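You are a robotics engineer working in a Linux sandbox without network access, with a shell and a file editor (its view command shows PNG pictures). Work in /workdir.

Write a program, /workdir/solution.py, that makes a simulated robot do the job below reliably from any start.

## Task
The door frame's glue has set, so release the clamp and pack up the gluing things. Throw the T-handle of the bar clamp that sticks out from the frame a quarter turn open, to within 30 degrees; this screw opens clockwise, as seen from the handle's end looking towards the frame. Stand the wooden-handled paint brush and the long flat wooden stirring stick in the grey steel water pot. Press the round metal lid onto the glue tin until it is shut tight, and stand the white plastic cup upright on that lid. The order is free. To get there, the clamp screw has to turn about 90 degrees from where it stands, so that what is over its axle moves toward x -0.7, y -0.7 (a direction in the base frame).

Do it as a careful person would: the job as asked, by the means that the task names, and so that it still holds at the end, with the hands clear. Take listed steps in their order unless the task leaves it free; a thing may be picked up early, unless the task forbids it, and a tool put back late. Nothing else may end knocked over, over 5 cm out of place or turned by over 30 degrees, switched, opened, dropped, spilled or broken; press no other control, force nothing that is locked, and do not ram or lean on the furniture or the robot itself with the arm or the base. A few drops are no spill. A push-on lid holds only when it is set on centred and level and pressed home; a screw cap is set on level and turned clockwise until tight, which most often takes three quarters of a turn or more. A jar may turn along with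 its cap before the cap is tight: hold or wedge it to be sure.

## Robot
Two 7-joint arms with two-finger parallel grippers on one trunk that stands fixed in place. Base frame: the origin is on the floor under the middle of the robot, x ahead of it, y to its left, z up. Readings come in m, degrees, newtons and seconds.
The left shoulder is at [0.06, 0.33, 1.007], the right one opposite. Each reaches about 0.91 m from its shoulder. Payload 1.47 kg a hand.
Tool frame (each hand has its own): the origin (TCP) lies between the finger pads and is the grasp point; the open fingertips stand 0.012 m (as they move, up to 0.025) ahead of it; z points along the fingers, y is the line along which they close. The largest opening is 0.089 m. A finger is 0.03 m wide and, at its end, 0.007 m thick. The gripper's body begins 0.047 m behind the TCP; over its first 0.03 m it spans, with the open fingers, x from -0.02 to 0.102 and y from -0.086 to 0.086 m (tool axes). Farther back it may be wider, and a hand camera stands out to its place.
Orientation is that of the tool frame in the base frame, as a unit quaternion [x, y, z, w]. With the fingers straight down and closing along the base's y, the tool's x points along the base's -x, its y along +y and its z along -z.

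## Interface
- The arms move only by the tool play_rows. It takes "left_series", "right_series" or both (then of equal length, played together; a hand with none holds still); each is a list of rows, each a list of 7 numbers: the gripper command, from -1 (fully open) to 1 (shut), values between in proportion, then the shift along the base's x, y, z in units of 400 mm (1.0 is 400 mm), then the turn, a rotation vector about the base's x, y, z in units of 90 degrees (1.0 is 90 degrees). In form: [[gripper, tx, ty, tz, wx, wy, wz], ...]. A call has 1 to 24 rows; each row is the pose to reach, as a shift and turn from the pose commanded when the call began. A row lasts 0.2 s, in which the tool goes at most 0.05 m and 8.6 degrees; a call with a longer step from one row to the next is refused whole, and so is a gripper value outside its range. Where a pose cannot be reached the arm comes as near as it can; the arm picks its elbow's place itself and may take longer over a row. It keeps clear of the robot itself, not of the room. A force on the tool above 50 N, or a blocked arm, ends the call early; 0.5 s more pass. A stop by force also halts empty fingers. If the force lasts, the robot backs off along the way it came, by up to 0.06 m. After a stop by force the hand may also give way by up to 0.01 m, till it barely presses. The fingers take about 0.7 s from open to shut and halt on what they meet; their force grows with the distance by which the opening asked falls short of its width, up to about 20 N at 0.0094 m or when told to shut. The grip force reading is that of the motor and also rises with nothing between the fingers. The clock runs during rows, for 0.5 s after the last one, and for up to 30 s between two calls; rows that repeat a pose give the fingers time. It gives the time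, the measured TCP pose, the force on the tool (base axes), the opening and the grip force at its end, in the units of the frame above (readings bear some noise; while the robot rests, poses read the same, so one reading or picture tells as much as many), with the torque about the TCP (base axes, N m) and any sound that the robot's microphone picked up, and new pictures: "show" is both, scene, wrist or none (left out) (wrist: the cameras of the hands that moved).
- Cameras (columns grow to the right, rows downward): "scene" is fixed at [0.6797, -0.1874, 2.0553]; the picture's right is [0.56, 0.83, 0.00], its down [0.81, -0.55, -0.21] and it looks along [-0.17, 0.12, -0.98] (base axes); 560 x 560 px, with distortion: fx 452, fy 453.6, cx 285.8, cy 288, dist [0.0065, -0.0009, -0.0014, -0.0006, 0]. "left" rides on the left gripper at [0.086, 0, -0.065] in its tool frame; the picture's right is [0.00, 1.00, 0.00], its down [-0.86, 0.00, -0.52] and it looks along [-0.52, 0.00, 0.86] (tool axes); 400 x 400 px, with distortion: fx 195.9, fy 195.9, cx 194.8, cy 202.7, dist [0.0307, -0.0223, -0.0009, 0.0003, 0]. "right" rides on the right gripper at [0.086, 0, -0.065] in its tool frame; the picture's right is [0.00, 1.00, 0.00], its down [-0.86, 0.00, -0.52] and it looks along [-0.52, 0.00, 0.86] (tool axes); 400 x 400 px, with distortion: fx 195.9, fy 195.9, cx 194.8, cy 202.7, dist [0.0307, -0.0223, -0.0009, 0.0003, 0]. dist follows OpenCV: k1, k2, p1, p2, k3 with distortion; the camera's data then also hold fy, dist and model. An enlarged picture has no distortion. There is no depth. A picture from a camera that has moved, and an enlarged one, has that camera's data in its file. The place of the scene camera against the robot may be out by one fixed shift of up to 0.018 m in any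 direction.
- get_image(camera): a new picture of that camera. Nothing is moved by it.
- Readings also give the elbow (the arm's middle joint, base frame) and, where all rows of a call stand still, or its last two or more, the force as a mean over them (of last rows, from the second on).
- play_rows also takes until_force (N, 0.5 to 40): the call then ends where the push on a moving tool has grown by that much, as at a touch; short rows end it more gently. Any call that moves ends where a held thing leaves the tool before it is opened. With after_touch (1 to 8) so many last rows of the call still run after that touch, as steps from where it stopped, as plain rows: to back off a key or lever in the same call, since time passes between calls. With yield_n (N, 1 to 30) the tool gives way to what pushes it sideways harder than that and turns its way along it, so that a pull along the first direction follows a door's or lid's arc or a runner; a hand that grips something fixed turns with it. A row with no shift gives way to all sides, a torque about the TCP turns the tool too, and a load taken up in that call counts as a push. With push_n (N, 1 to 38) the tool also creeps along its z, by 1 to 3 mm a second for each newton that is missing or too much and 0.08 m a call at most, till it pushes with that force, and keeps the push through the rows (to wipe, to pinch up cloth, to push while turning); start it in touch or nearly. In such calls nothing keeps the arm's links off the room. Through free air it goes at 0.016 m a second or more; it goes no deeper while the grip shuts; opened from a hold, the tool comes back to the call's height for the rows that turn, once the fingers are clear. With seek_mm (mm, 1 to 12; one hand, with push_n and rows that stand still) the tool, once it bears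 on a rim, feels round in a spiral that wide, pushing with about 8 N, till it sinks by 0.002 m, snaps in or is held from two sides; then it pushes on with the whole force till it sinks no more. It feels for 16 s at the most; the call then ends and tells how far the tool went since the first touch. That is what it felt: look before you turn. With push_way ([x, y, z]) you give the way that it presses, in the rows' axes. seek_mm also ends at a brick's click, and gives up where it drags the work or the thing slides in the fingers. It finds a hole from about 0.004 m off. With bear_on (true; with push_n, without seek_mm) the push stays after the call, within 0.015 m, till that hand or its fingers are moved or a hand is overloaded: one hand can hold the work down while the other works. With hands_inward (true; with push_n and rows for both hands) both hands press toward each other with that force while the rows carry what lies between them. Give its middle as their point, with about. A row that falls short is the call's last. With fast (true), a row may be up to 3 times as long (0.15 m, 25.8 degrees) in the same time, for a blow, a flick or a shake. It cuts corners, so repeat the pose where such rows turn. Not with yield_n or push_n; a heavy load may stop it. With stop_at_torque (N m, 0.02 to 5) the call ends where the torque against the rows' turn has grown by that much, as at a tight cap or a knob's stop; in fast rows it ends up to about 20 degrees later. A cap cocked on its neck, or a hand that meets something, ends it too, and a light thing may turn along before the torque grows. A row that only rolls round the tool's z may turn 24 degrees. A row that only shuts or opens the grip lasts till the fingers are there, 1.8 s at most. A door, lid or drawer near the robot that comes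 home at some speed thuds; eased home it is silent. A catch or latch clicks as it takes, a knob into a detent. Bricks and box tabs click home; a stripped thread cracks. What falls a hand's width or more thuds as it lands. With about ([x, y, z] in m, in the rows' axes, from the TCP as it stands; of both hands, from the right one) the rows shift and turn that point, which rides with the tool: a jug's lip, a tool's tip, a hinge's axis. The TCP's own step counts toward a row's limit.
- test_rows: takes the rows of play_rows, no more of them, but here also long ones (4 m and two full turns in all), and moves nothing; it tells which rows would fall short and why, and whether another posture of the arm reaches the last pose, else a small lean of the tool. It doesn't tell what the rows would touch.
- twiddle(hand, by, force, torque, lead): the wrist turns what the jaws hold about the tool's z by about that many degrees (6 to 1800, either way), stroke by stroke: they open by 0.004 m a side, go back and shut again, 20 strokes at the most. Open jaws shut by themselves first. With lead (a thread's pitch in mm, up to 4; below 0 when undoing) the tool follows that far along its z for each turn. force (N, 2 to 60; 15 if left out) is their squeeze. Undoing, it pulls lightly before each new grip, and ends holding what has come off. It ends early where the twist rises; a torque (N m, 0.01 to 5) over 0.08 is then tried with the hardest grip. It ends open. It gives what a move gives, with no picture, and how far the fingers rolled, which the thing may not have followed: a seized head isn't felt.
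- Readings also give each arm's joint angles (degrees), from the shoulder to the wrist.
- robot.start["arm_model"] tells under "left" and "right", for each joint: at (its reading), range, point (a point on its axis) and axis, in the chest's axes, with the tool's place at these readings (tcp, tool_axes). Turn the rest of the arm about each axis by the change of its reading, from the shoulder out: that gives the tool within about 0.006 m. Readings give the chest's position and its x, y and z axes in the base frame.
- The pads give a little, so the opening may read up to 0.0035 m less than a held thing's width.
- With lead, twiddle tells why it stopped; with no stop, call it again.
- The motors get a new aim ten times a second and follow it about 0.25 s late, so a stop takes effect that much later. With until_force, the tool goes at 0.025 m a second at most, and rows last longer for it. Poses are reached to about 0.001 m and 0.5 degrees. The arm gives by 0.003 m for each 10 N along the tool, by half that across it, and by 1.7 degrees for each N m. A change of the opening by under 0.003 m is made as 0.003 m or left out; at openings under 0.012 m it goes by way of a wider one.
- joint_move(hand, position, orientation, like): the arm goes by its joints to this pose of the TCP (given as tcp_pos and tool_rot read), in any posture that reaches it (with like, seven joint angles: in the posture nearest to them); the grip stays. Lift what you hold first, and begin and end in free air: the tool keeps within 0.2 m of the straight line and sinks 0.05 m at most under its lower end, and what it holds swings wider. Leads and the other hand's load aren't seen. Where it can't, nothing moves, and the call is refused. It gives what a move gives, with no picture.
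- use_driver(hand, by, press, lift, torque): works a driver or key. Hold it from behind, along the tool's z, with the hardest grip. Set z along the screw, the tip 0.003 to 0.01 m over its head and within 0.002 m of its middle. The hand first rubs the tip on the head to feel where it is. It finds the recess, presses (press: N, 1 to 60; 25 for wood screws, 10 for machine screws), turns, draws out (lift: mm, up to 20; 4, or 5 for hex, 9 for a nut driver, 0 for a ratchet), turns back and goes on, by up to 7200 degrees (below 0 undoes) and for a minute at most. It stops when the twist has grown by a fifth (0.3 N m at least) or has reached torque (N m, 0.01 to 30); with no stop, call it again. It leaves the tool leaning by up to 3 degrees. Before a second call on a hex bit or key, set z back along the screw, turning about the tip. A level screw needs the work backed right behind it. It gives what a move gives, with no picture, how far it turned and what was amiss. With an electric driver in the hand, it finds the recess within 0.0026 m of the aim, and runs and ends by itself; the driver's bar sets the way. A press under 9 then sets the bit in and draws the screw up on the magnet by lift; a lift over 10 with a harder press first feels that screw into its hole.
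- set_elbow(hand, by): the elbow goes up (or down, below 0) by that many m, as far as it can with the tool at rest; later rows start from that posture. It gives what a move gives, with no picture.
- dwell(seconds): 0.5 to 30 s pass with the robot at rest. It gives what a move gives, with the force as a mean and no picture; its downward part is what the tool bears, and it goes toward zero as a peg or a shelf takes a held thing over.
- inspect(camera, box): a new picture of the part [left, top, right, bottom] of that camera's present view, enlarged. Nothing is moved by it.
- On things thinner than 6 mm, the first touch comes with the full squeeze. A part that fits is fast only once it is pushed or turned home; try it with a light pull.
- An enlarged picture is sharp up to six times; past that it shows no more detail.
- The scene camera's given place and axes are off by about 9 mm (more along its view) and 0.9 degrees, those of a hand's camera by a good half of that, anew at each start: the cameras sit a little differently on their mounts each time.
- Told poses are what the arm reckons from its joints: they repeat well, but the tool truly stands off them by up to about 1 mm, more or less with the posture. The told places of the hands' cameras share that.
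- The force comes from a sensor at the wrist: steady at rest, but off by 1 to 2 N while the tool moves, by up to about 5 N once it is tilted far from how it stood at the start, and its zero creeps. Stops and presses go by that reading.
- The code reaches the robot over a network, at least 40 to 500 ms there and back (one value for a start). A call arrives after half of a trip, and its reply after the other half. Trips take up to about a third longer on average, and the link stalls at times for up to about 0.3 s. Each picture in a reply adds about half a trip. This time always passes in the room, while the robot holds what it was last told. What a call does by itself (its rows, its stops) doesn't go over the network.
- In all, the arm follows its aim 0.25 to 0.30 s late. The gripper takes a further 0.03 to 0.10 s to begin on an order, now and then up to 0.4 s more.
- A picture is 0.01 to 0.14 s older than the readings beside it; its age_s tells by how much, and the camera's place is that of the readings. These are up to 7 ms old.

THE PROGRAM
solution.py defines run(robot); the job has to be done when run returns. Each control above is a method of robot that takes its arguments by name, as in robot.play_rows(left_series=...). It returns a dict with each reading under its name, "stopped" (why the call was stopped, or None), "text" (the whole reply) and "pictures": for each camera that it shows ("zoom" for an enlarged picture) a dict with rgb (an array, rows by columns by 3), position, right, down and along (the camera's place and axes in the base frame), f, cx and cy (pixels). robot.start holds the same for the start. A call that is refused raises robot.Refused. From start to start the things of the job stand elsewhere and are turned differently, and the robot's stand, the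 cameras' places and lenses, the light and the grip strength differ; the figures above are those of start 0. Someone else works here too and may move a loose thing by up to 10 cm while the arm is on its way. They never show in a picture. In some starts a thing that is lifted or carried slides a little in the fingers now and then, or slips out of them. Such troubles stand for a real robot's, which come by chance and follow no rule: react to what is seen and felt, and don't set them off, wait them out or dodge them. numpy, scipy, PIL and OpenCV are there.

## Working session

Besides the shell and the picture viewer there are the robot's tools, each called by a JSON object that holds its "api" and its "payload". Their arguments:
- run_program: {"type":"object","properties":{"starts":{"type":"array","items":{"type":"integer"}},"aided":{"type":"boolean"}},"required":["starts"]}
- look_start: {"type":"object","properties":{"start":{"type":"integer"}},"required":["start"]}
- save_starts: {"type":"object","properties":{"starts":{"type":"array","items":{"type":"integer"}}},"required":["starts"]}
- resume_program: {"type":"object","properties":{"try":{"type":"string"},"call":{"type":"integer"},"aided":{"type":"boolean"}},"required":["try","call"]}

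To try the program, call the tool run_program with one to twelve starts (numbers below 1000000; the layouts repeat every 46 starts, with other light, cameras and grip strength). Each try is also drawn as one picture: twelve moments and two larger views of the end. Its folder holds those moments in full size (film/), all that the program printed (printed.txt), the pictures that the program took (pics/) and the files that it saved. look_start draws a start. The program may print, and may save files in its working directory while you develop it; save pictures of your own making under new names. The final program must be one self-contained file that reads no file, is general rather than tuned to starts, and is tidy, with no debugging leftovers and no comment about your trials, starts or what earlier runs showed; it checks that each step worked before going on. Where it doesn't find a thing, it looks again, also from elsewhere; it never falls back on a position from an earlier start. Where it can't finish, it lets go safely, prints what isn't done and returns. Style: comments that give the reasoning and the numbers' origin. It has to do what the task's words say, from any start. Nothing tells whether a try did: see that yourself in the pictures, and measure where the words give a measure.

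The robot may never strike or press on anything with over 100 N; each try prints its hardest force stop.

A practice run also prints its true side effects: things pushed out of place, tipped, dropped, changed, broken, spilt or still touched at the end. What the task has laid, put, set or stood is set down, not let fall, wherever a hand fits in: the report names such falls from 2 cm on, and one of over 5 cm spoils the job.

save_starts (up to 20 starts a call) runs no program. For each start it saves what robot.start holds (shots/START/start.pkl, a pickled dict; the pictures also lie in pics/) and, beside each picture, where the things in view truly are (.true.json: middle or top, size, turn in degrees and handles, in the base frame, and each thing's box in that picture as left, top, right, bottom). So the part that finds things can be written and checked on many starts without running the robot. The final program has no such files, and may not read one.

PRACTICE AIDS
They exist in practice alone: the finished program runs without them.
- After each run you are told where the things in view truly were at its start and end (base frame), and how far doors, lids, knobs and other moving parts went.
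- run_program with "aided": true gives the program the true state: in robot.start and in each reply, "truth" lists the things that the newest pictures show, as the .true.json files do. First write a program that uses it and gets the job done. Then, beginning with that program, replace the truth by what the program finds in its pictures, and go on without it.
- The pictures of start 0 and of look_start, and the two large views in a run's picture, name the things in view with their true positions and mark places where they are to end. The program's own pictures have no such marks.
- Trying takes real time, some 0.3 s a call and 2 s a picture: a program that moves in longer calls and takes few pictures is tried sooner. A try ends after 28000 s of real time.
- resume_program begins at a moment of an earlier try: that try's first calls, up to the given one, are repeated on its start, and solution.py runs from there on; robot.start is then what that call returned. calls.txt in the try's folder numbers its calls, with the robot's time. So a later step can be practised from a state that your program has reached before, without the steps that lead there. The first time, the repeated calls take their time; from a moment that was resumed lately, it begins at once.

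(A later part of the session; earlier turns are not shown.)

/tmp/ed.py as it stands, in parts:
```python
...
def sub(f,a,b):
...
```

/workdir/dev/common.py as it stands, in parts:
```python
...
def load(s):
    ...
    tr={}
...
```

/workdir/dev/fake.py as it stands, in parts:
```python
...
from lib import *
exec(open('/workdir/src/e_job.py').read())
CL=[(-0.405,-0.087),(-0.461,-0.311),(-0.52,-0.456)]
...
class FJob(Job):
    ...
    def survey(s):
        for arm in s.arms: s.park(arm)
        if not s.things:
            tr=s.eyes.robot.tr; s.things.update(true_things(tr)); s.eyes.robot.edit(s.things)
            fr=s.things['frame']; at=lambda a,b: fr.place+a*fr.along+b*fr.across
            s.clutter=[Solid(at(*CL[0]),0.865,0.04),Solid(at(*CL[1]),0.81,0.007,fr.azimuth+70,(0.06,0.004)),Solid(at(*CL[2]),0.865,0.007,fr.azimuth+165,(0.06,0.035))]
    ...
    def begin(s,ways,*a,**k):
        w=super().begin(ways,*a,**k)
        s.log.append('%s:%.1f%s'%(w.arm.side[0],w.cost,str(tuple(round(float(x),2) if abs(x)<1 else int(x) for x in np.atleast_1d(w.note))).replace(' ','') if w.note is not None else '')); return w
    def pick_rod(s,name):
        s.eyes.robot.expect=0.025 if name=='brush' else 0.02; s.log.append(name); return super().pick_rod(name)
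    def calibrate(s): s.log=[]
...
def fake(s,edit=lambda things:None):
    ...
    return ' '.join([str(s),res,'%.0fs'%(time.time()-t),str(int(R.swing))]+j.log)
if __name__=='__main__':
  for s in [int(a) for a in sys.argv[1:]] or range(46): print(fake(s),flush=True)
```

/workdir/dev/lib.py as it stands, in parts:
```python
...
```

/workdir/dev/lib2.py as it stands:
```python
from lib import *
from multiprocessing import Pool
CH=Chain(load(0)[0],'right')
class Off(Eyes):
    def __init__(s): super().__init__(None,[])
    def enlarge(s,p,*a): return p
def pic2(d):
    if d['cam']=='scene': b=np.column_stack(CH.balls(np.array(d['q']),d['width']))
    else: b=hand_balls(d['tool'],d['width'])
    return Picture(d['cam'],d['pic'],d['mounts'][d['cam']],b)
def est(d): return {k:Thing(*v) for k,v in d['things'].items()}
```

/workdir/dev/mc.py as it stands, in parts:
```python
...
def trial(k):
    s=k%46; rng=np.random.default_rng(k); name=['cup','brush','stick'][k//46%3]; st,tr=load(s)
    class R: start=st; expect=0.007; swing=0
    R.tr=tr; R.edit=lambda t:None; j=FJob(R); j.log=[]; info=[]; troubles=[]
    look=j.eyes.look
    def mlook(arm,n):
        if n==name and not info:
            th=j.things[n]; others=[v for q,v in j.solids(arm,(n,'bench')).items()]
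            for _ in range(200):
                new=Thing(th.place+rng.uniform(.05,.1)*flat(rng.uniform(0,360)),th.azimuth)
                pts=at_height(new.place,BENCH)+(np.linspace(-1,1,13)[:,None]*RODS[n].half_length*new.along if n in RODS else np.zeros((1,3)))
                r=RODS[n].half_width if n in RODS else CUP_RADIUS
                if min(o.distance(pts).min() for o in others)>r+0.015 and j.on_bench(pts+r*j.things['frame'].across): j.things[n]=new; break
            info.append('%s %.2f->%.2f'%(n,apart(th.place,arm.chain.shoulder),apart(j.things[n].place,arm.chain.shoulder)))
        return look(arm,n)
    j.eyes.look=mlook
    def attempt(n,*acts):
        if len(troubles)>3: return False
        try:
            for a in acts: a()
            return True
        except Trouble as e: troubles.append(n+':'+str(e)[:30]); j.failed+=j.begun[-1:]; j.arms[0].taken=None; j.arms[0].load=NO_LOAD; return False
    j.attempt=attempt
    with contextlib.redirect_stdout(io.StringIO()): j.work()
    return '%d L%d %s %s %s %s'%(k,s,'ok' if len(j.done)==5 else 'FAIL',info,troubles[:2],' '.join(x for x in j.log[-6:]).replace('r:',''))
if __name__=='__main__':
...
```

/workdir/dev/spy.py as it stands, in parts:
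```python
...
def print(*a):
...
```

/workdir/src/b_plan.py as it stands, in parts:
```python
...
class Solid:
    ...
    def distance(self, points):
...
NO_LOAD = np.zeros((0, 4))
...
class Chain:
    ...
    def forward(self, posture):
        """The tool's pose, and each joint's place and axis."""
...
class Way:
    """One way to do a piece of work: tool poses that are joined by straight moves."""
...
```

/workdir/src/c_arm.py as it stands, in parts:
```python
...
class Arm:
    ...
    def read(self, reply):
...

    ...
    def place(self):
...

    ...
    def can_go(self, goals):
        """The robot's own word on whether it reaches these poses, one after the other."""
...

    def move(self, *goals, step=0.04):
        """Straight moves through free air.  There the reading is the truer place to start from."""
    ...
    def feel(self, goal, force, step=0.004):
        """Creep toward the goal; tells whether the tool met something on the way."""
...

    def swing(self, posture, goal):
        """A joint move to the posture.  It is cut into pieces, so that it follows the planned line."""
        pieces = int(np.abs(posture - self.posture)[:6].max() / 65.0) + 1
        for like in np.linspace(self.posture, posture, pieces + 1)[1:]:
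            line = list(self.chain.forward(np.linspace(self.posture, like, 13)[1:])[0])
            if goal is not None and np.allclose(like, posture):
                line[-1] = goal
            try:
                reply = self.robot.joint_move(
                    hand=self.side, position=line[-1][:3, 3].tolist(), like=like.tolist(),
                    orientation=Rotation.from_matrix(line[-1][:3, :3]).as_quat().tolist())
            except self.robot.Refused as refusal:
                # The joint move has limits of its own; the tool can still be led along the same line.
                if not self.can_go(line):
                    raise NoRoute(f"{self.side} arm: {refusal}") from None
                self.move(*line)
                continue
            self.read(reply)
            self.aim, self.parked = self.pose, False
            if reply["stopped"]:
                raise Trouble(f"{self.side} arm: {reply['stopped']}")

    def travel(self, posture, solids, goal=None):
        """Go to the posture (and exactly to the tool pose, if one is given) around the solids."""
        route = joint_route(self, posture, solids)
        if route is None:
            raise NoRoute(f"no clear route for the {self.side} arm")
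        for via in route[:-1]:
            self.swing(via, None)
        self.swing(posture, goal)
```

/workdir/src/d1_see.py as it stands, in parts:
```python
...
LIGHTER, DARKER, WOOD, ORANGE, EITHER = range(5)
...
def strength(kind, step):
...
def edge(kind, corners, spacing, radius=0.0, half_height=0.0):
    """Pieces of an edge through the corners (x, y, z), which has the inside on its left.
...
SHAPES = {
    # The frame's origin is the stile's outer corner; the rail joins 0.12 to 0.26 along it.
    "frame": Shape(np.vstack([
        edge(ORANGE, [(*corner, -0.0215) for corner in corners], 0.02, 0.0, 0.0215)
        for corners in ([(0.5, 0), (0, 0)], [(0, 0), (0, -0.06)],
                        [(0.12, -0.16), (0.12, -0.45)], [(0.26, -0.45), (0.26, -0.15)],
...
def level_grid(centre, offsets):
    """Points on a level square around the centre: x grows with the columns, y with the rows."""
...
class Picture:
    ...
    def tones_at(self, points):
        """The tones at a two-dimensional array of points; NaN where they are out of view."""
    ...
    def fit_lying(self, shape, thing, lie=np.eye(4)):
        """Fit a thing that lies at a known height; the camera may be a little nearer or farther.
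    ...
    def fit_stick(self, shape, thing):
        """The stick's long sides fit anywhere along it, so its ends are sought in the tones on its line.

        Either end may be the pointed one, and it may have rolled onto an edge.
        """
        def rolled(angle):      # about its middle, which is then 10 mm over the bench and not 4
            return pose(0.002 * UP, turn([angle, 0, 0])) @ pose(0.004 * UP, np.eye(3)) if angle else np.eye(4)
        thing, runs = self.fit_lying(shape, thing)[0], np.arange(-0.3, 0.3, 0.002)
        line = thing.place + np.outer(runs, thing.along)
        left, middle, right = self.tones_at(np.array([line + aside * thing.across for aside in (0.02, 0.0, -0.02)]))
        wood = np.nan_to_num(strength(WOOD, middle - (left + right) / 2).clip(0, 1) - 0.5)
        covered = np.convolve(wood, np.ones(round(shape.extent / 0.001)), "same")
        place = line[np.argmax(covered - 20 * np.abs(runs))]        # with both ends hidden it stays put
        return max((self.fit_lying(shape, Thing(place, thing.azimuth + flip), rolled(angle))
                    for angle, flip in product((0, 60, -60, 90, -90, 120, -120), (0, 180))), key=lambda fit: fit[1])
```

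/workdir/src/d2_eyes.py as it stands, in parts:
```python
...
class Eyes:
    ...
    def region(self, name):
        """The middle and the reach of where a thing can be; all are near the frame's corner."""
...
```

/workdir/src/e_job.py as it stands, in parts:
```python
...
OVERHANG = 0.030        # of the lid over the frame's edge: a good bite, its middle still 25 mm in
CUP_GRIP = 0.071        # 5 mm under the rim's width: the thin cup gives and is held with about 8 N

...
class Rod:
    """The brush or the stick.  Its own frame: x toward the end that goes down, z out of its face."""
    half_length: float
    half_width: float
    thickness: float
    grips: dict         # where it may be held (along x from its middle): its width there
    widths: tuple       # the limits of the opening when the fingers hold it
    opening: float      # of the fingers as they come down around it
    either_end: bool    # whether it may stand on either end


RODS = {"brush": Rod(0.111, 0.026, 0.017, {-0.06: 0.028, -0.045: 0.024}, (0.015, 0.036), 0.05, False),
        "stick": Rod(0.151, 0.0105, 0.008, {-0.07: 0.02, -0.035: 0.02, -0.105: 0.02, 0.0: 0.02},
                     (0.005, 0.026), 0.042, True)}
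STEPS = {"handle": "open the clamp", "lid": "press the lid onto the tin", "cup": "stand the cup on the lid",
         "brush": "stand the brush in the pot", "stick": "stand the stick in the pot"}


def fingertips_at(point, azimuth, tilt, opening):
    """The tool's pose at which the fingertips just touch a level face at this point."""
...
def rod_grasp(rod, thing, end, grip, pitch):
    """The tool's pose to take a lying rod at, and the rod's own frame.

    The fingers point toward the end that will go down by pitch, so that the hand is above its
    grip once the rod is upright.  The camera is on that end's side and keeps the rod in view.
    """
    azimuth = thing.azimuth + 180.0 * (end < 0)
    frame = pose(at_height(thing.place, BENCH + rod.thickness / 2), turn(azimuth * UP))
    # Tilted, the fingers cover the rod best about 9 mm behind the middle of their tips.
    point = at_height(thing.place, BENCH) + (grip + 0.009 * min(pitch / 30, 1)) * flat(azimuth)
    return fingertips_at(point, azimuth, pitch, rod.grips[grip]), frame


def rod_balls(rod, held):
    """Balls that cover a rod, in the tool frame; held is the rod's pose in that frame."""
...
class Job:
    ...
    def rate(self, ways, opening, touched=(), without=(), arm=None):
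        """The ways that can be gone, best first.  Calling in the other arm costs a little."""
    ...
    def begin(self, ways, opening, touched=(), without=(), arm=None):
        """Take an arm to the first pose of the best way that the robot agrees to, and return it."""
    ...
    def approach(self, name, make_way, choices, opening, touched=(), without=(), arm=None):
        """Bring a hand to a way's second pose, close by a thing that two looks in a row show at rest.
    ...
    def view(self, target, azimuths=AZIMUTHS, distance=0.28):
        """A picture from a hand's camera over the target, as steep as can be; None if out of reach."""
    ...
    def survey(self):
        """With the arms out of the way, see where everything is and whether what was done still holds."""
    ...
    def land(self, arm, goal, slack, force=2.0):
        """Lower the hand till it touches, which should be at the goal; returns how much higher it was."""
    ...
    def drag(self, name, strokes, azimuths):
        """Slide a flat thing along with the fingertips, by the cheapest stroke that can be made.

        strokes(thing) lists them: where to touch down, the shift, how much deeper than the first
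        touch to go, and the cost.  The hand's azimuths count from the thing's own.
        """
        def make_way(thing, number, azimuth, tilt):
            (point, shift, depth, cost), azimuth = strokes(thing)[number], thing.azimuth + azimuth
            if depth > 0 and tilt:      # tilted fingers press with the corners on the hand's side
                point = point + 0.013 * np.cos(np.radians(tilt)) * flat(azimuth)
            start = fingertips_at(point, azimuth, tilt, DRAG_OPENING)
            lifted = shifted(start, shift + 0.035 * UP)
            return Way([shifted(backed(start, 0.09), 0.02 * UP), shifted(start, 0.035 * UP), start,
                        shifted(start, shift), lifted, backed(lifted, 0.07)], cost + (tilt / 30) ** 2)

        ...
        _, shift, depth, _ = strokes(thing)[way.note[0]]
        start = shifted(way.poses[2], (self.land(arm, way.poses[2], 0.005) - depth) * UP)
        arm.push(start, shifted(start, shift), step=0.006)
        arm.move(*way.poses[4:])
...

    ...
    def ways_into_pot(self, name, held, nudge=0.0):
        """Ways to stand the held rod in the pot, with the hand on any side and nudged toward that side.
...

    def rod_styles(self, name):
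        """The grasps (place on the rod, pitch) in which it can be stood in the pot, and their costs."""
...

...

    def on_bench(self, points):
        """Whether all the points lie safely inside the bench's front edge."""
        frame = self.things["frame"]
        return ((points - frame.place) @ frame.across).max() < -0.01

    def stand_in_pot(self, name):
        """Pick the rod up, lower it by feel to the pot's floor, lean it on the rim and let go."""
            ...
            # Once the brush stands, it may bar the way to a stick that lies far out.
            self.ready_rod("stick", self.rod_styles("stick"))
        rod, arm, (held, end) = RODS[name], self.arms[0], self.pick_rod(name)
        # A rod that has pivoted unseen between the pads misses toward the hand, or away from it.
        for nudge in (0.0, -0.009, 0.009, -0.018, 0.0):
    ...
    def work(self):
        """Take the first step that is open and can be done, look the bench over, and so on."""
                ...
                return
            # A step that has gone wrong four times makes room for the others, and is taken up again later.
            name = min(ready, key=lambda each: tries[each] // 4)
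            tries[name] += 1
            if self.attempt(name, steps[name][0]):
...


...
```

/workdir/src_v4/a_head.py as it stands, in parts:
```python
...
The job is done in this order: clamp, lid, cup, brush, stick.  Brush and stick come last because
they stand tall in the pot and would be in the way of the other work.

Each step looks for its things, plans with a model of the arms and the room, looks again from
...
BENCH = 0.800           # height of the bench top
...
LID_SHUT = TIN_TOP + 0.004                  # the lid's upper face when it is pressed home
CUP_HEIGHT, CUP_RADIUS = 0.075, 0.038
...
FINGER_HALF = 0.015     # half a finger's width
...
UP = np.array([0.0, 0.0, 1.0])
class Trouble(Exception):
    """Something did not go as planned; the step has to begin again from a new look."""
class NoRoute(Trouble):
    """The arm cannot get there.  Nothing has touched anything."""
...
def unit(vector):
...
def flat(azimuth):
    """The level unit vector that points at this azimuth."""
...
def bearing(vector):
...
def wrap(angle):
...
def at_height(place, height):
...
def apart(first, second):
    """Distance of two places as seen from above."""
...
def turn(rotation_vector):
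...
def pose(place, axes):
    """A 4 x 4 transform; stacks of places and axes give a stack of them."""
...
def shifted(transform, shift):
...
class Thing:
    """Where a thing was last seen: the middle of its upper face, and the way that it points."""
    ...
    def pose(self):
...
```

View /workdir/viz/a.png

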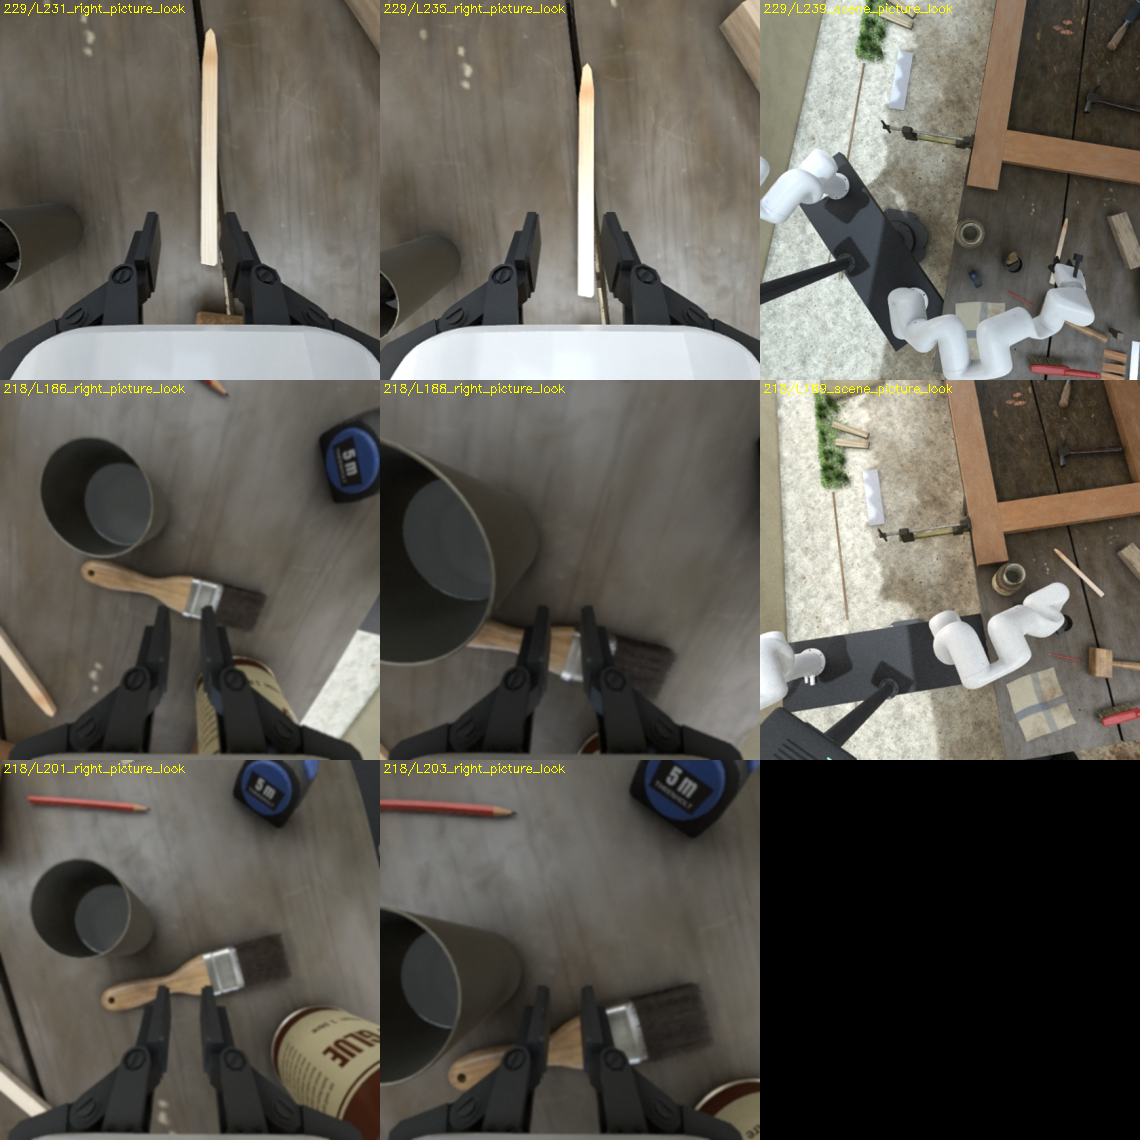

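```bash
cd /workdir/dev; cat > t5.py <<'E'
from lib2 import *
for f in ('L231_right_picture_look','L235_right_picture_look'):
    d=pickle.load(open('/workdir/runs/024_start229/%s.pkl'%f,'rb')); p=pic2(d); t=d['all']['stirring stick']; true=Thing(at_height(t['centre'],0.808),t['yaw'])
    sh=SHAPES['stick']
    th,sc=p.fit_lying(sh,true); print(f,'true fit',(th.place-true.place).round(4),sc)
    runs=np.arange(-0.3,0.3,0.02); line=th.place+np.outer(runs,th.along)
    l,m,r=p.tones_at(np.array([line+a*th.across for a in (0.02,0,-0.02)]))
    print(runs.round(2)); print(strength(WOOD,m-(l+r)/2).round(1)); print(strength(WOOD,m-l).round(1)); print(strength(WOOD,m-r).round(1)); print(m[:,0].round(1))
    th,sc=p.fit_stick(sh,true); print('fit_stick',(th.place-true.place).round(4),sc)
E
python3 t5.py
```

```text
L231_right_picture_look true fit [0.002 0.002 0.   ] 0.992670492279915
[-0.3  -0.28 -0.26 -0.24 -0.22 -0.2  -0.18 -0.16 -0.14 -0.12 -0.1  -0.08 -0.06 -0.04 -0.02  0.    0.02  0.04  0.06  0.08  0.1   0.12  0.14  0.16  0.18  0.2   0.22  0.24
  0.26  0.28]
[ nan  nan  nan  0.   0.9 -0.2 -0.4  nan  nan  nan  nan  1.6  1.4  1.5  1.4  1.6  1.6  1.8  1.9  2.   2.1  2.4  2.   0.6  1.6  nan  nan  nan  nan  nan]
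[ nan  nan  nan -0.   1.9 -0.4 -0.3 -0.1  1.3  1.3  1.2  1.3  1.4  1.4  1.3  1.6  1.6  1.8  1.8  1.9  2.   2.4  2.3  1.3  3.1  nan  nan  nan  nan  nan]
[ nan  nan  nan  0.  -0.1  0.  -0.6  nan  nan  nan  nan  1.8  1.5  1.6  1.6  1.6  1.6  1.8  2.   2.1  2.2  2.3  1.8 -0.1  0.1  nan  nan  nan  nan  nan]
[nan nan nan 5.4 4.4 4.1 4.7 4.9 5.5 5.5 5.5 5.5 5.5 5.5 5.5 5.4 5.4 5.4 5.4 5.4 5.3 5.2 5.4 4.7 4.6 nan nan nan nan nan]
fit_stick [0.038 0.032 0.   ] 0.7105374477415349
L235_right_picture_look true fit [0.002 0.002 0.   ] 0.9589653811699136
[-0.3  -0.28 -0.26 -0.24 -0.22 -0.2  -0.18 -0.16 -0.14 -0.12 -0.1  -0.08 -0.06 -0.04 -0.02  0.    0.02  0.04  0.06  0.08  0.1   0.12  0.14  0.16  0.18  0.2   0.22  0.24
  0.26  0.28]
[ nan  nan  nan  nan  nan  0.  -0.2 -0.3  0.6  nan  nan  nan  nan  0.9  0.9  1.1  1.3  1.5  1.7  1.8  1.9  2.3  1.6  0.5  1.9  1.3  0.6  nan  nan  nan]
[ nan  nan  nan  nan  nan -0.  -0.2 -0.   0.8  0.8  0.8  0.8  0.9  0.8  0.8  1.1  1.3  1.5  1.7  1.7  1.9  2.4  1.9  1.   3.6  2.5  1.2  nan  nan  nan]
[ nan  nan  nan  nan  nan  0.  -0.2 -0.6  0.5  nan  nan  nan  nan  1.1  0.9  1.1  1.2  1.5  1.7  1.8  2.   2.3  1.4 -0.1  0.1  0.1  0.1  nan  nan  nan]
[nan nan nan nan nan 5.5 4.8 5.1 5.6 5.6 5.6 5.6 5.6 5.6 5.6 5.6 5.5 5.5 5.5 5.5 5.5 5.4 5.5 4.8 4.8 4.8 4.8 nan nan nan]
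fit_stick [0.04  0.033 0.   ] 0.6238479564514244
```

```bash
cd /workdir; cat runs/024_start*/calls.txt | awk '{t=$2; if($4=="joint_move" && t>p) printf "%.1f\n", t-p; p=t}' | sort -n | uniq -c | head -40 | tr '\n' ' '; echo; cat dev/t_prof.py; cat dev/ex10.py | head -40
```

```text
      3 1.0      10 1.1       9 1.2      14 1.3      20 1.4      18 1.5      34 1.6      33 1.7      47 1.8      38 1.9      45 2.0      52 2.1      33 2.2      28 2.3      18 2.4      28 2.5      29 2.6      35 2.7      31 2.8      25 2.9      20 3.0      16 3.1       8 3.2       8 3.3       4 3.4       6 3.5       3 3.6       2 3.7       3 3.8       3 4.0       1 4.2       3 4.3       2 4.7       2 4.8       1 4.9       2 5.2       1 5.3       1 5.4       1 5.9       1 6.0 
from lib import *
ims=[]
for name in ('pot','cup','tin','lid','brush','stick','handle'):
    prof=[]; sc=[]; crops=[]
    for f in G('017_start*/Z_%s.pkl'%name):
        d=P(f); p=pic_of(d); t=true_things(d['all'])[name]; sh=SHAPES[name]
        t0=time.time()
        c=p.search(sh,t.place,0.05,[t.azimuth+a for a in (-3,0,3)] if sh.symmetry else [0],1)[0]
        th,s=p.fit_lying(sh,c,0.005)
        sight=(th.place-p.eye)@th.pose[:3,:3]; fr=np.diag([.01,.01,0,0,0,.05*bool(sh.symmetry)]); fr[2,:3]=.02*sight
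        T,_=p.fit(sh,th.pose,fr,0.003)
        sc.append('%.2f(%+.0f)'%(s,1000*(T[2,3]-th.place[2])))
        crops.append(rect(d['pic'],T[:3,3]-UP*{'brush':.0085,'stick':.004}.get(name,0),T[:3,0],T[:3,1],*{'brush':(.12,.04),'stick':(.16,.02),'handle':(.09,.09)}.get(name,(.07,.07)),.00025,0).astype(float))
        if not sh.symmetry:
            r=np.arange(0.030,0.064,0.0005); pts=apply(T,r[:,None,None]*np.array([flat(a) for a in range(0,360,3)]))
            prof.append(np.nanmedian(p.tones_at(pts)[...,0],1))
    print(name,*sc)
    if prof:
        m=np.mean(prof,0); dm=m[2:]-m[:-2]; print('   steps',[(round(1000*r[i+1],1),round(float(dm[i]),2)) for i in range(1,len(dm)-1) if abs(dm[i])>0.06 and abs(dm[i])>=max(abs(dm[i-1])*(dm[i-1]*dm[i]>0),abs(dm[i+1])*(dm[i+1]*dm[i]>0))])
    else:
        im=np.mean(crops,0).astype(np.uint8); pts,_=sh.seen_from(np.array([0,0,100.]))
        for q in pts: cv2.circle(im,(int(q[0]/.00025+im.shape[1]/2),int(-q[1]/.00025+im.shape[0]/2)),2,(255,0,0),-1)
        ims.append(im)
S=np.zeros((760,2020,3),np.uint8); S[:320,:960]=ims[0][:320,:960]; S[340:500,:1280]=ims[1][:160,:1280]; S[:720,1300:]=ims[2][:720,:720]
cv2.imwrite('/workdir/viz/a.png',S[:,:,::-1])

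import pickle,time
np.set_printoptions(suppress=True,precision=3,linewidth=160)
def save(name,pic):
    cv2.imwrite(name+'.png',pic['rgb'][:,:,::-1])
def run(robot):
    L,R=Arm(robot,'left'),Arm(robot,'right')
    solids={'bench':Solid(np.zeros(3),0.95,halves=(2,2)),'mast':Solid(np.array([-0.05,0,0]),2.0,0.05)}
    t=time.time()
    for A,q in ((L,[-20,-35,0,115,0,100,0]),(R,[-110,-35,0,115,0,100,0])):
        q=np.array(q,float)
        print(A.side,joint_route(A,q,solids))
        A.travel(q,solids); print(A.posture,A.place,A.text[:60],time.time()-t)
    save('scene',robot.get_image(camera='scene')['pictures']['scene'])
    for k,q in enumerate(([-30,-35,0,115,0,0,0],[-100,-45,0,125,0,-10,0],[-160,-45,0,125,0,-10,0])):
        for A in (L,R):
            A.travel(np.array(q,float),solids); print(A.posture,A.place,A.text[:60])
            save(f'{A.side}{k}',robot.get_image(camera=A.side)['pictures'][A.side])
    R.aim=R.pose
    print(robot.test_rows(**R.rows([shifted(R.pose,[0,0,0.05]),shifted(R.pose,[0,-0.1,0.05])])))
    print(robot.test_rows(**R.rows([shifted(R.pose,[0,0,0.05]),shifted(R.pose,[0,-0.9,0.05])])))
```

```bash
cd /workdir; python3 - <<'E'
exec(open('/tmp/ed.py').read())
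sub('d1_see.py','''        wood = np.nan_to_num(strength(WOOD, middle - (left + right) / 2).clip(0, 1) - 0.5)
''','''        # It has to stand out from both sides; from one alone, the bench does so beside a gap between boards.
        wood = np.fmin(strength(WOOD, middle - left), strength(WOOD, middle - right))
        wood = np.nan_to_num(wood.clip(0, 1) - 0.5)
''')
p='/workdir/src/c_arm.py'; s=open(p).read()
i=s.index('    def swing(self'); j=s.index('    def travel(self')
s=s[:i]+'''    def jump(self, line, like):
        """Go to the line's end by a joint move; tells whether the robot agreed to it."""
        try:
            reply = self.robot.joint_move(
                hand=self.side, position=line[-1][:3, 3].tolist(), like=like.tolist(),
                orientation=Rotation.from_matrix(line[-1][:3, :3]).as_quat().tolist())
        except self.robot.Refused:
            return False
        self.read(reply)
        self.aim, self.parked = self.pose, False
        if reply["stopped"]:
            raise Trouble(f"{self.side} arm: {reply['stopped']}")
        return True

    def lead(self, line):
        """Lead the tool along the line at 0.15 m a second or less; tells whether the robot agreed to it."""
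        agreed = self.can_go(line)
        if agreed:
            self.move(*line, step=0.03)
        return agreed

    def swing(self, posture, goal):
        """Change to the posture in pieces, so that the tool keeps to the planned line.

        A joint move is quick, but would fling a thing that slips; so a load is led if it can be.
        """
        pieces = int(np.abs(posture - self.posture)[:6].max() / 65.0) + 1
        for like in np.linspace(self.posture, posture, pieces + 1)[1:]:
            line = list(self.chain.forward(np.linspace(self.posture, like, 13)[1:])[0])
            if goal is not None and np.allclose(like, posture):
                line[-1] = goal
            if not (self.taken and self.lead(line) or self.jump(line, like) or self.lead(line)):
                raise NoRoute(f"the {self.side} arm cannot change to that posture")

'''+s[j:]
open(p,'w').write(s)

f='e_job.py'
sub(f,'''    The fingers point toward the end that will go down by pitch, so that the hand is above its
    grip once the rod is upright.  The camera is on that end's side and keeps the rod in view.
    """
    azimuth = thing.azimuth + 180.0 * (end < 0)
    frame = pose(at_height(thing.place, BENCH + rod.thickness / 2), turn(azimuth * UP))
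    # Tilted, the fingers cover the rod best about 9 mm behind the middle of their tips.
    point = at_height(thing.place, BENCH) + (grip + 0.009 * min(pitch / 30, 1)) * flat(azimuth)
    return fingertips_at(point, azimuth, pitch, rod.grips[grip]), frame
''','''    The fingers point toward one end (1 or -1) by pitch, and the camera is on that end's side.  If
    that end goes down, the hand is above its grip once the rod is upright, and keeps the foot in view.
    """
    azimuth = thing.azimuth + 180.0 * (end < 0)
    frame = rod.lying(replace(thing, azimuth=azimuth) if rod.either_end else thing)
    # Tilted, the fingers cover the rod best about 9 mm behind the middle of their tips.
    point = at_height(thing.place, BENCH) + grip * frame[:3, 0] + 0.009 * min(pitch / 30, 1) * flat(azimuth)
    return fingertips_at(point, azimuth, pitch, rod.grips[grip]), frame
''')
sub(f,'''    either_end: bool    # whether it may stand on either end
''','''    either_end: bool    # whether it may stand on either end

    def lying(self, thing):
        """Its own frame when it lies on the bench."""
        return pose(at_height(thing.place, BENCH + self.thickness / 2), turn(thing.azimuth * UP))

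    def line(self, thing):
        """Points on the bench under its middle line."""
        return at_height(thing.place, BENCH) + np.outer(np.linspace(-1, 1, 13), self.half_length * thing.along)
''')
sub(f,'''CUP_GRIP = 0.071 ''','''AWKWARD, HOPELESS = 4.5, 9.0    # costs of a grasp: a gap of millimetres and a joint near its limit; no way
CUP_GRIP = 0.071 ''')
p='/workdir/src/e_job.py'; s=open(p).read()
i=s.index('    def rod_styles(self'); j=s.index('        self.land(arm, way.poses[2], 0.005)\n        arm.move(shifted(arm.pose, 0.0015')
s=s[:i]+'''    def ways_onto_bench(self, name, held, spots):
        """Ways to lay the held rod down at any of the spots, each of which comes with its cost."""
        rod, ways = RODS[name], []
        for cost, spot in spots:
            laid = rod.lying(spot) @ np.linalg.inv(held)
            ways.append(Way([shifted(laid, 0.11 * UP), laid, shifted(laid, 0.07 * UP)], cost, rod_balls(rod, held)))
        return ways

    def rod_styles(self, name, spots=None):
        """The grasps (end, place on the rod, pitch) in which it can be stood in the pot, and their costs.

        With spots given, the grasps in which it can be laid down at one of them.
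        """
        rod, styles = RODS[name], {}
        ends = (1, -1) if spots and not rod.either_end else (1,)
        pitches = (55, 45, 30, 15, 0) if spots else (45, 30, 15, 0)
        for end, (rank, grip), pitch in product(ends, enumerate(rod.grips), pitches):
            grasp, frame = rod_grasp(rod, self.things[name], end, grip, pitch)
            held = np.linalg.inv(grasp) @ frame
            ways = self.ways_onto_bench(name, held, spots) if spots else self.ways_into_pot(name, held)
            touched = ("bench",) if spots else ("pot", "bench", "brush")
            for best in self.rate(ways, rod.opening, touched, (name,), self.arms[0])[:1]:
                for each in (1, -1) if rod.either_end else (end,):
                    styles[each, grip, pitch] = best.cost + 0.5 * rank + ((pitch - 30) / 30) ** 2
        if not styles and not spots:
            raise NoRoute(f"no way to stand the {name} in the pot")
        return styles

    def way_to_rod(self, name, thing, style, cost):
        grasp = rod_grasp(RODS[name], thing, *style)[0]
        inward = unit(at_height(self.arms[0].chain.shoulder - thing.place, 0.0))
        return Way([shifted(grasp, 0.11 * UP + 0.03 * inward), shifted(grasp, 0.04 * UP), grasp], cost)

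    def strains(self, name, styles, things):
        """For each way that the rod might lie, what its best grasp would cost over an easy one."""
        easy, result = min(styles.values(), default=0.0), np.full(len(things), HOPELESS)
        ways = [replace(self.way_to_rod(name, thing, style, cost - easy), note=number)
                for number, thing in enumerate(things) for style, cost in styles.items()]
        for way in reversed(self.rate(ways, RODS[name].opening, ("bench",), (name,), self.arms[0])):
            result[way.note] = way.cost
        return result

    def gaps(self, name, lines):
        """How far the rod would be from each other thing, if it lay on each of these lines."""
        solids = self.solids(self.arms[0], (name, "bench")).values()
        return np.array([solid.distance(lines).min(-1) for solid in solids]) - RODS[name].half_width

    def on_bench(self, lines):
        """Whether all of a line lies safely inside the bench's front edge."""
        frame = self.things["frame"]
        return ((lines - frame.place) @ frame.across).max(-1) < -0.01

    def free_spots(self, name, styles):
        """Where the rod could lie in plain view with room around it and be easy to take, and the costs."""
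        thing, shoulder = self.things[name], self.arms[0].chain.shoulder
        grid = level_grid(self.eyes.region(name)[0], np.arange(-0.3, 0.31, 0.05)).reshape(-1, 3)
        # Between 0.35 and 0.7 m from the shoulder the hand can be turned most freely.
        spots = [Thing(at_height(place, thing.place[2]), azimuth) for place in grid
                 if 0.35 < apart(place, shoulder) < 0.7 for azimuth in range(0, 360, 30)]
        lines = np.array([RODS[name].line(spot) for spot in spots])
        gaps = self.gaps(name, lines).min(0)
        free = (gaps > 0.02) & self.on_bench(lines) & np.isfinite(self.scene.tones_at(lines)).all((1, 2))
        costs = 20 * np.maximum(0.07 - gaps, 0) + [3 * apart(spot.place, thing.place) for spot in spots]
        numbers = sorted(np.flatnonzero(free), key=lambda number: costs[number])[:150]
        strains = self.strains(name, styles, [spots[number] for number in numbers])
        return sorted(((costs[number] + strain, spots[number]) for number, strain in zip(numbers, strains)
                       if strain < AWKWARD - 1), key=lambda each: each[0])[:30]

    def lay_rod_anew(self, name, styles, spots):
        """Take the rod in one of these grasps, and lay it down at one of the spots."""
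        arm, (held, _) = self.arms[0], self.pick_rod(name, styles)
        way = self.begin(self.ways_onto_bench(name, held, spots), arm.opening, ("bench",), (name,), arm)
        arm.move(shifted(way.poses[1], 0.025 * UP), step=0.02)
        arm.feel(shifted(way.poses[1], -0.006 * UP), 3.0)
        arm.taken, arm.load = None, NO_LOAD
        arm.grip(RODS[name].opening)
        arm.move(way.poses[2], step=0.02)
        self.survey()

    def drag_rod(self, name, styles, strain):
        """Drag the rod to where it is easier to take than with this strain; tells whether there was a way."""
        rod, thing, shoulder, options = RODS[name], self.things[name], self.arms[0].chain.shoulder, []
        shifts = [length * flat(azimuth) for azimuth, length in product(range(0, 360, 30), (0.05, 0.1))]
        moved = [replace(thing, place=thing.place + shift) for shift in shifts]
        for shift, then in zip(shifts, self.strains(name, styles, moved)):
            swept = rod.line(thing) + np.linspace(0, 1, 9)[:, None, None] * shift
            gaps = self.gaps(name, swept)
            if gaps.min() > min(0.015, gaps[:, 0].min() - 0.002) and self.on_bench(swept[-1]):
                nearer = apart(thing.place, shoulder) - apart(thing.place + shift, shoulder)
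                # A pushed rod may also turn, which swings its ends by up to 5 cm.
                closing = (gaps[:, 0].clip(max=0.05) - gaps.min(1)).max()
                options.append((then + 5 * np.linalg.norm(shift) - 8 * nearer + 40 * max(closing, 0.0), shift))
        options = sorted((each for each in options if each[0] < strain), key=lambda each: each[0])[:12]

        def strokes(seen):
            if apart(seen.place, thing.place) > 0.02:
                raise Trouble(f"the {name} has been moved")
            # Sweeping it squarely from behind is surest.  Where there is no room for that, it is pressed on.
            result = [(seen.place, shift, 0.002, cost + 4.0) for cost, shift in options]
            for cost, shift in options:
                side = np.sign(shift @ thing.across) * thing.across
                if unit(shift) @ side > 0.45:
                    behind = at_height(seen.place, BENCH) - (rod.half_width + FINGER_HALF + 0.005) * side
                    result.append((behind, shift + 0.007 * side, -0.002, cost + 4.0 * (1 - unit(shift) @ side)))
            return result
        # With the fingertips side by side along the rod, it does not spin.  The brush is wide enough
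        # to be pressed on with them in any direction.
        try:
            self.drag(name, strokes, range(0, 360, 15) if name == "brush" else (-105, -90, -75, 75, 90, 105))
        except NoRoute:
            return False
        return True

    def ready_rod(self, name):
        """See to a rod that lies too far out, the wrong way round or too close to other things.

        Gives the grasps in which it can be stood in the pot.
        """
        styles = self.rod_styles(name)
        for _ in range(4):
            lying = [self.things[name]]
            strain = self.strains(name, styles, lying)[0]
            if strain < AWKWARD:
                break
            spots = self.free_spots(name, styles)
            others = self.rod_styles(name, spots) if spots else {}
            if self.strains(name, others, lying)[0] < strain - 1:
                self.lay_rod_anew(name, others, spots)
            elif not self.drag_rod(name, styles, strain):
                break
        return styles

    def pick_rod(self, name, styles):
        """Pick the rod up in one of these grasps; gives its pose in the hand, and the grasp's end."""
        rod, arm = RODS[name], self.arms[0]
        way = self.approach(name, lambda thing, *style: self.way_to_rod(name, thing, style, styles[style]),
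                            styles, rod.opening, (name, "bench"), arm=arm)
'''+s[j:]
open(p,'w').write(s)
sub(f,'''    def on_bench(self, points):
        """Whether all the points lie safely inside the bench's front edge."""
        frame = self.things["frame"]
        return ((points - frame.place) @ frame.across).max() < -0.01

''','')
sub(f,'''            self.ready_rod("stick", self.rod_styles("stick"))
        rod, arm, (held, end) = RODS[name], self.arms[0], self.pick_rod(name)
''','''            self.ready_rod("stick")
        rod, arm, (held, end) = RODS[name], self.arms[0], self.pick_rod(name, self.ready_rod(name))
''')
sub(f,'''            # A step that has gone wrong four times makes room for the others, and is taken up again later.
            name = min(ready, key=lambda each: tries[each] // 4)
''','''            name = ready[0]
''')
sub('a_head.py','''they stand tall in the pot and would be in the way of the other work.
''','''they stand tall in the pot and would be in the way of the other work; the wide brush goes in first.
''')
p='/workdir/dev/fake.py'; s=open(p).read()
s=s.replace('''    def pick_rod(s,name):
        s.eyes.robot.expect=0.025 if name=='brush' else 0.02; s.log.append(name); return super().pick_rod(name)''','''    def pick_rod(s,name,st):
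        s.eyes.robot.expect=0.025 if name=='brush' else 0.02; s.log.append(name); return super().pick_rod(name,st)
    def lay_rod_anew(s,name,st,spots):
        s.log.append('RELAY'); super().lay_rod_anew(name,st,spots)
        fr=s._laid@s._held; s.things[name]=Thing(at_height(fr[:3,3],s.things[name].place[2]),bearing(fr[:3,0]))
    def ways_onto_bench(s,name,held,spots):
        s._held=held; return super().ways_onto_bench(name,held,spots)''')
s=s.replace("        s.log.append('%s:%.1f%s'","        s._laid=w.poses[min(1,len(w.poses)-1)]\n        s.log.append('%s:%.1f%s'")
s=s.replace("        if not s.things:\n","        class Sc: tones_at=lambda l: l\n        s.scene=Sc\n        if not s.things:\n")
open(p,'w').write(s)
p='/workdir/dev/mc.py'; s=open(p).read()
open(p,'w').write(s)
E
cd dev; python3 t5.py | grep fit; python3 fake.py 22 34 8 7; cat all.sh
```

```text
L231_right_picture_look true fit [0.002 0.002 0.   ] 0.992670492279915
fit_stick [0.002 0.002 0.   ] 0.9934567463854368
L235_right_picture_look true fit [0.002 0.002 0.   ] 0.9589653811699136
fit_stick [0.002 0.002 0.   ] 0.9645750913258121
22 ok 10s 2409 r:0.9(30,0.0,-90) r:0.7(0.0,20,15) r:0.3(0.0,20,15) r:0.6(0.03,) r:0.3(0.0,140,0.0) r:0.0(140,) r:2.0(0.0,45,-30) RELAY brush r:3.1(-1,-0.06,30) r:2.4 brush r:1.6(1,-0.06,30) r:0.8(220,) stick r:3.1(1,-0.07,15) r:2.1(190,)
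34 ok 11s 2369 r:0.6(30,0.0,-90) r:0.5(0.0,320,0.0) r:0.0(0.0,320,0.0) r:0.8(0.03,) r:0.3(0.0,80,0.0) r:0.0(80,) r:0.9(20,35,0.0) RELAY brush r:7.7(-1,-0.04,55) r:2.2 brush r:0.8(1,-0.06,30) r:0.4(0.0,) stick r:1.0(-1,-0.07,30) r:0.4(0.0,)
8 ok 10s 2298 r:2.0(30,-15,90) r:0.7(0.0,20,15) r:0.3(0.0,20,15) r:0.6(0.03,) r:0.3(0.0,320,0.0) r:0.0(320,) r:0.9(0.0,35,0.0) RELAY brush r:7.9(-1,-0.04,55) r:2.3 brush r:1.3(1,-0.06,15) r:0.4(300,) stick r:1.0(-1,-0.07,30) r:0.4(300,)
7 ok 20s 2493 r:2.1(30,-15,90) r:0.7(0.0,20,15) r:0.3(0.0,20,15) r:0.6(0.03,) r:0.3(0.0,140,0.0) r:0.0(140,) r:2.0(0.0,45,0.0) DRAG-stick r:12.2(1,-75,45) brush r:3.1(1,-0.06,15) r:1.5(120,) DRAG-stick r:4.2(14,-90,30) stick r:3.1(1,-0.07,15) r:0.6(120,)
export OMP_NUM_THREADS=1 OPENBLAS_NUM_THREADS=1
(python3 dev/fake.py $(seq 0 2 45) > /tmp/f0.txt &  python3 dev/fake.py $(seq 1 2 45) > /tmp/f1.txt; wait); sort -n /tmp/f0.txt /tmp/f1.txt | sed 's/0\.0\([,)]\)/0\1/g; s/r://g; s/,)/)/g' > /tmp/fall.txt
```

```bash
cd /workdir/dev; cat > mc2.py <<'E'
"""Offline planning with a rod lying anywhere, any way round."""
from fake import *
def trial(k):
    s=k%46; rng=np.random.default_rng(k+1000); name=['brush','brush','stick'][k%3]; st,tr=load(s)
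    class R: start=st; expect=0.007; swing=0
    R.tr=tr; R.edit=lambda t:None; j=FJob(R); j.log=[]; troubles=[]; j.survey(); arm=j.arms[0]; th=j.things
    th['lid']=Thing(at_height(th['tin'].place,LID_SHUT)); th['cup']=Thing(th['lid'].place+CUP_HEIGHT*UP); j.done|={'handle','lid','cup'}
    while True:
        new=Thing(at_height(j.eyes.region(name)[0]+rng.uniform(-.4,.4,3),th[name].place[2]),rng.uniform(0,360)); line=RODS[name].line(new)
        if j.gaps(name,line).min()>0.005 and j.on_bench(line) and 0.3<apart(new.place,arm.chain.shoulder)<0.86: th[name]=new; break
    info='%s r%.2f az%d gap%.0f'%(name,apart(new.place,arm.chain.shoulder),wrap(new.azimuth-bearing(new.place-arm.chain.shoulder)),1000*j.gaps(name,line).min())
    def attempt(n,*acts):
        if len(troubles)>1: return False
        try:
            for a in acts: a()
            return True
        except Trouble as e: troubles.append(n+':'+str(e)[:30]); j.failed+=j.begun[-1:]; j.arms[0].taken=None; j.arms[0].load=NO_LOAD; return False
    j.attempt=attempt
    with contextlib.redirect_stdout(io.StringIO()): j.work()
    return '%d L%d %s %s %s %s'%(k,s,'ok' if len(j.done)==5 else 'FAIL',info,troubles[:2],' '.join(j.log).replace('r:',''))
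if __name__=='__main__':
    from multiprocessing import Pool
    ks=range(int(sys.argv[1]),int(sys.argv[2])) if sys.argv[1]!='k' else [int(a) for a in sys.argv[2:]]
    with Pool(2) as p:
        for r in p.imap(trial,ks): print(r,flush=True)
E
export OMP_NUM_THREADS=1 OPENBLAS_NUM_THREADS=1; time python3 mc2.py 0 138 > /tmp/mc2.txt 2>&1; grep -c " ok " /tmp/mc2.txt; grep -c RELAY /tmp/mc2.txt; grep -c DRAG /tmp/mc2.txt; grep -v " ok " /tmp/mc2.txt | cut -c1-230; grep " ok " /tmp/mc2.txt | grep -v "\[\]" | cut -c1-200
```

```text
130
30
42
16 L16 FAIL brush r0.83 az-38 gap19 ['brush:no way within reach', 'brush:no way within reach'] DRAG-stick 16.1(0.0,-75,45) DRAG-stick DRAG-brush brush DRAG-stick DRAG-brush brush
45 L45 FAIL brush r0.85 az-58 gap35 ['brush:no way within reach', 'brush:no way within reach'] DRAG-brush brush DRAG-brush brush
52 L6 FAIL brush r0.83 az-73 gap58 ['brush:no way within reach', 'brush:no way within reach'] DRAG-stick 4.6(9,75,30) DRAG-brush brush DRAG-brush brush
84 L38 FAIL brush r0.81 az80 gap47 ['brush:no way within reach', 'brush:no way within reach'] DRAG-brush brush DRAG-brush brush
90 L44 FAIL brush r0.80 az-91 gap36 ['brush:no way within reach', 'brush:no way within reach'] DRAG-brush brush DRAG-brush brush
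100 L8 FAIL brush r0.78 az-118 gap41 ['brush:no way within reach', 'brush:no way within reach'] DRAG-brush brush DRAG-brush brush
103 L11 FAIL brush r0.85 az142 gap21 ['brush:no way within reach', 'brush:no way within reach'] DRAG-brush brush DRAG-brush brush
136 L44 FAIL brush r0.83 az66 gap23 ['brush:no way within reach', 'brush:no way within reach'] DRAG-brush brush DRAG-brush brush
real	7m11.390s
user	14m9.855s
sys	0m1.043s
```

```bash
cd /workdir/dev; cat > t6.py <<'E'
from mc2 import *
ob=FJob.begin
def b(s,ways,*a,**k):
    try: return ob(s,ways,*a,**k)
    except NoRoute:
        th=s.things; n='brush'
        print({q:(t.place[:2].round(2),round(t.azimuth)) for q,t in th.items() if q in('brush','pot','tin','stick','frame')},len(ways),file=sys.stderr)
        if ways:
          for m in range(1,len(ways[0].poses)+1):
            r=s.rate([replace(w,poses=w.poses[:m]) for w in ways],*a[:3]); print('  ',m,len(r),sorted({w.note[1:] for w in r})[:8],file=sys.stderr)
          r=s.rate([replace(w,poses=w.poses[:3]) for w in ways],a[0],a[1],[q for q in s.solids(s.arms[0]) if q!='bench']); print('   free',len(r),file=sys.stderr)
        raise SystemExit
FJob.begin=b
for k in (100,90,84,103,52):
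    try: trial(k)
    except SystemExit: pass
E
python3 t6.py 2>&1 | cut -c1-220
```

```text
{'frame': (array([ 0.57, -0.03]), 45), 'brush': (array([ 0.76, -0.69]), 214), 'pot': (array([ 0.41, -0.28]), 0), 'tin': (array([ 0.54, -0.21]), 0), 'stick': (array([ 0.78, -0.44]), 157)} 0
{'frame': (array([ 0.57, -0.03]), 45), 'brush': (array([ 0.8 , -0.63]), 247), 'pot': (array([ 0.43, -0.32]), 0), 'tin': (array([ 0.48, -0.2 ]), 0), 'stick': (array([ 0.79, -0.48]), 43)} 0
{'frame': (array([ 0.57, -0.03]), 45), 'brush': (array([ 0.78, -0.69]), 54), 'pot': (array([ 0.49, -0.4 ]), 0), 'tin': (array([ 0.55, -0.18]), 0), 'stick': (array([ 0.85, -0.5 ]), 34)} 0
{'frame': (array([ 0.57, -0.1 ]), 45), 'brush': (array([ 0.9 , -0.41]), 137), 'pot': (array([ 0.42, -0.4 ]), 0), 'tin': (array([ 0.53, -0.32]), 0), 'stick': (array([ 0.79, -0.42]), -32)} 0
{'frame': (array([ 0.57, -0.03]), 45), 'brush': (array([ 0.81, -0.69]), 261), 'pot': (array([ 0.47, -0.37]), 0), 'tin': (array([ 0.54, -0.21]), 0), 'stick': (array([ 0.75, -0.4 ]), -69)} 0
```

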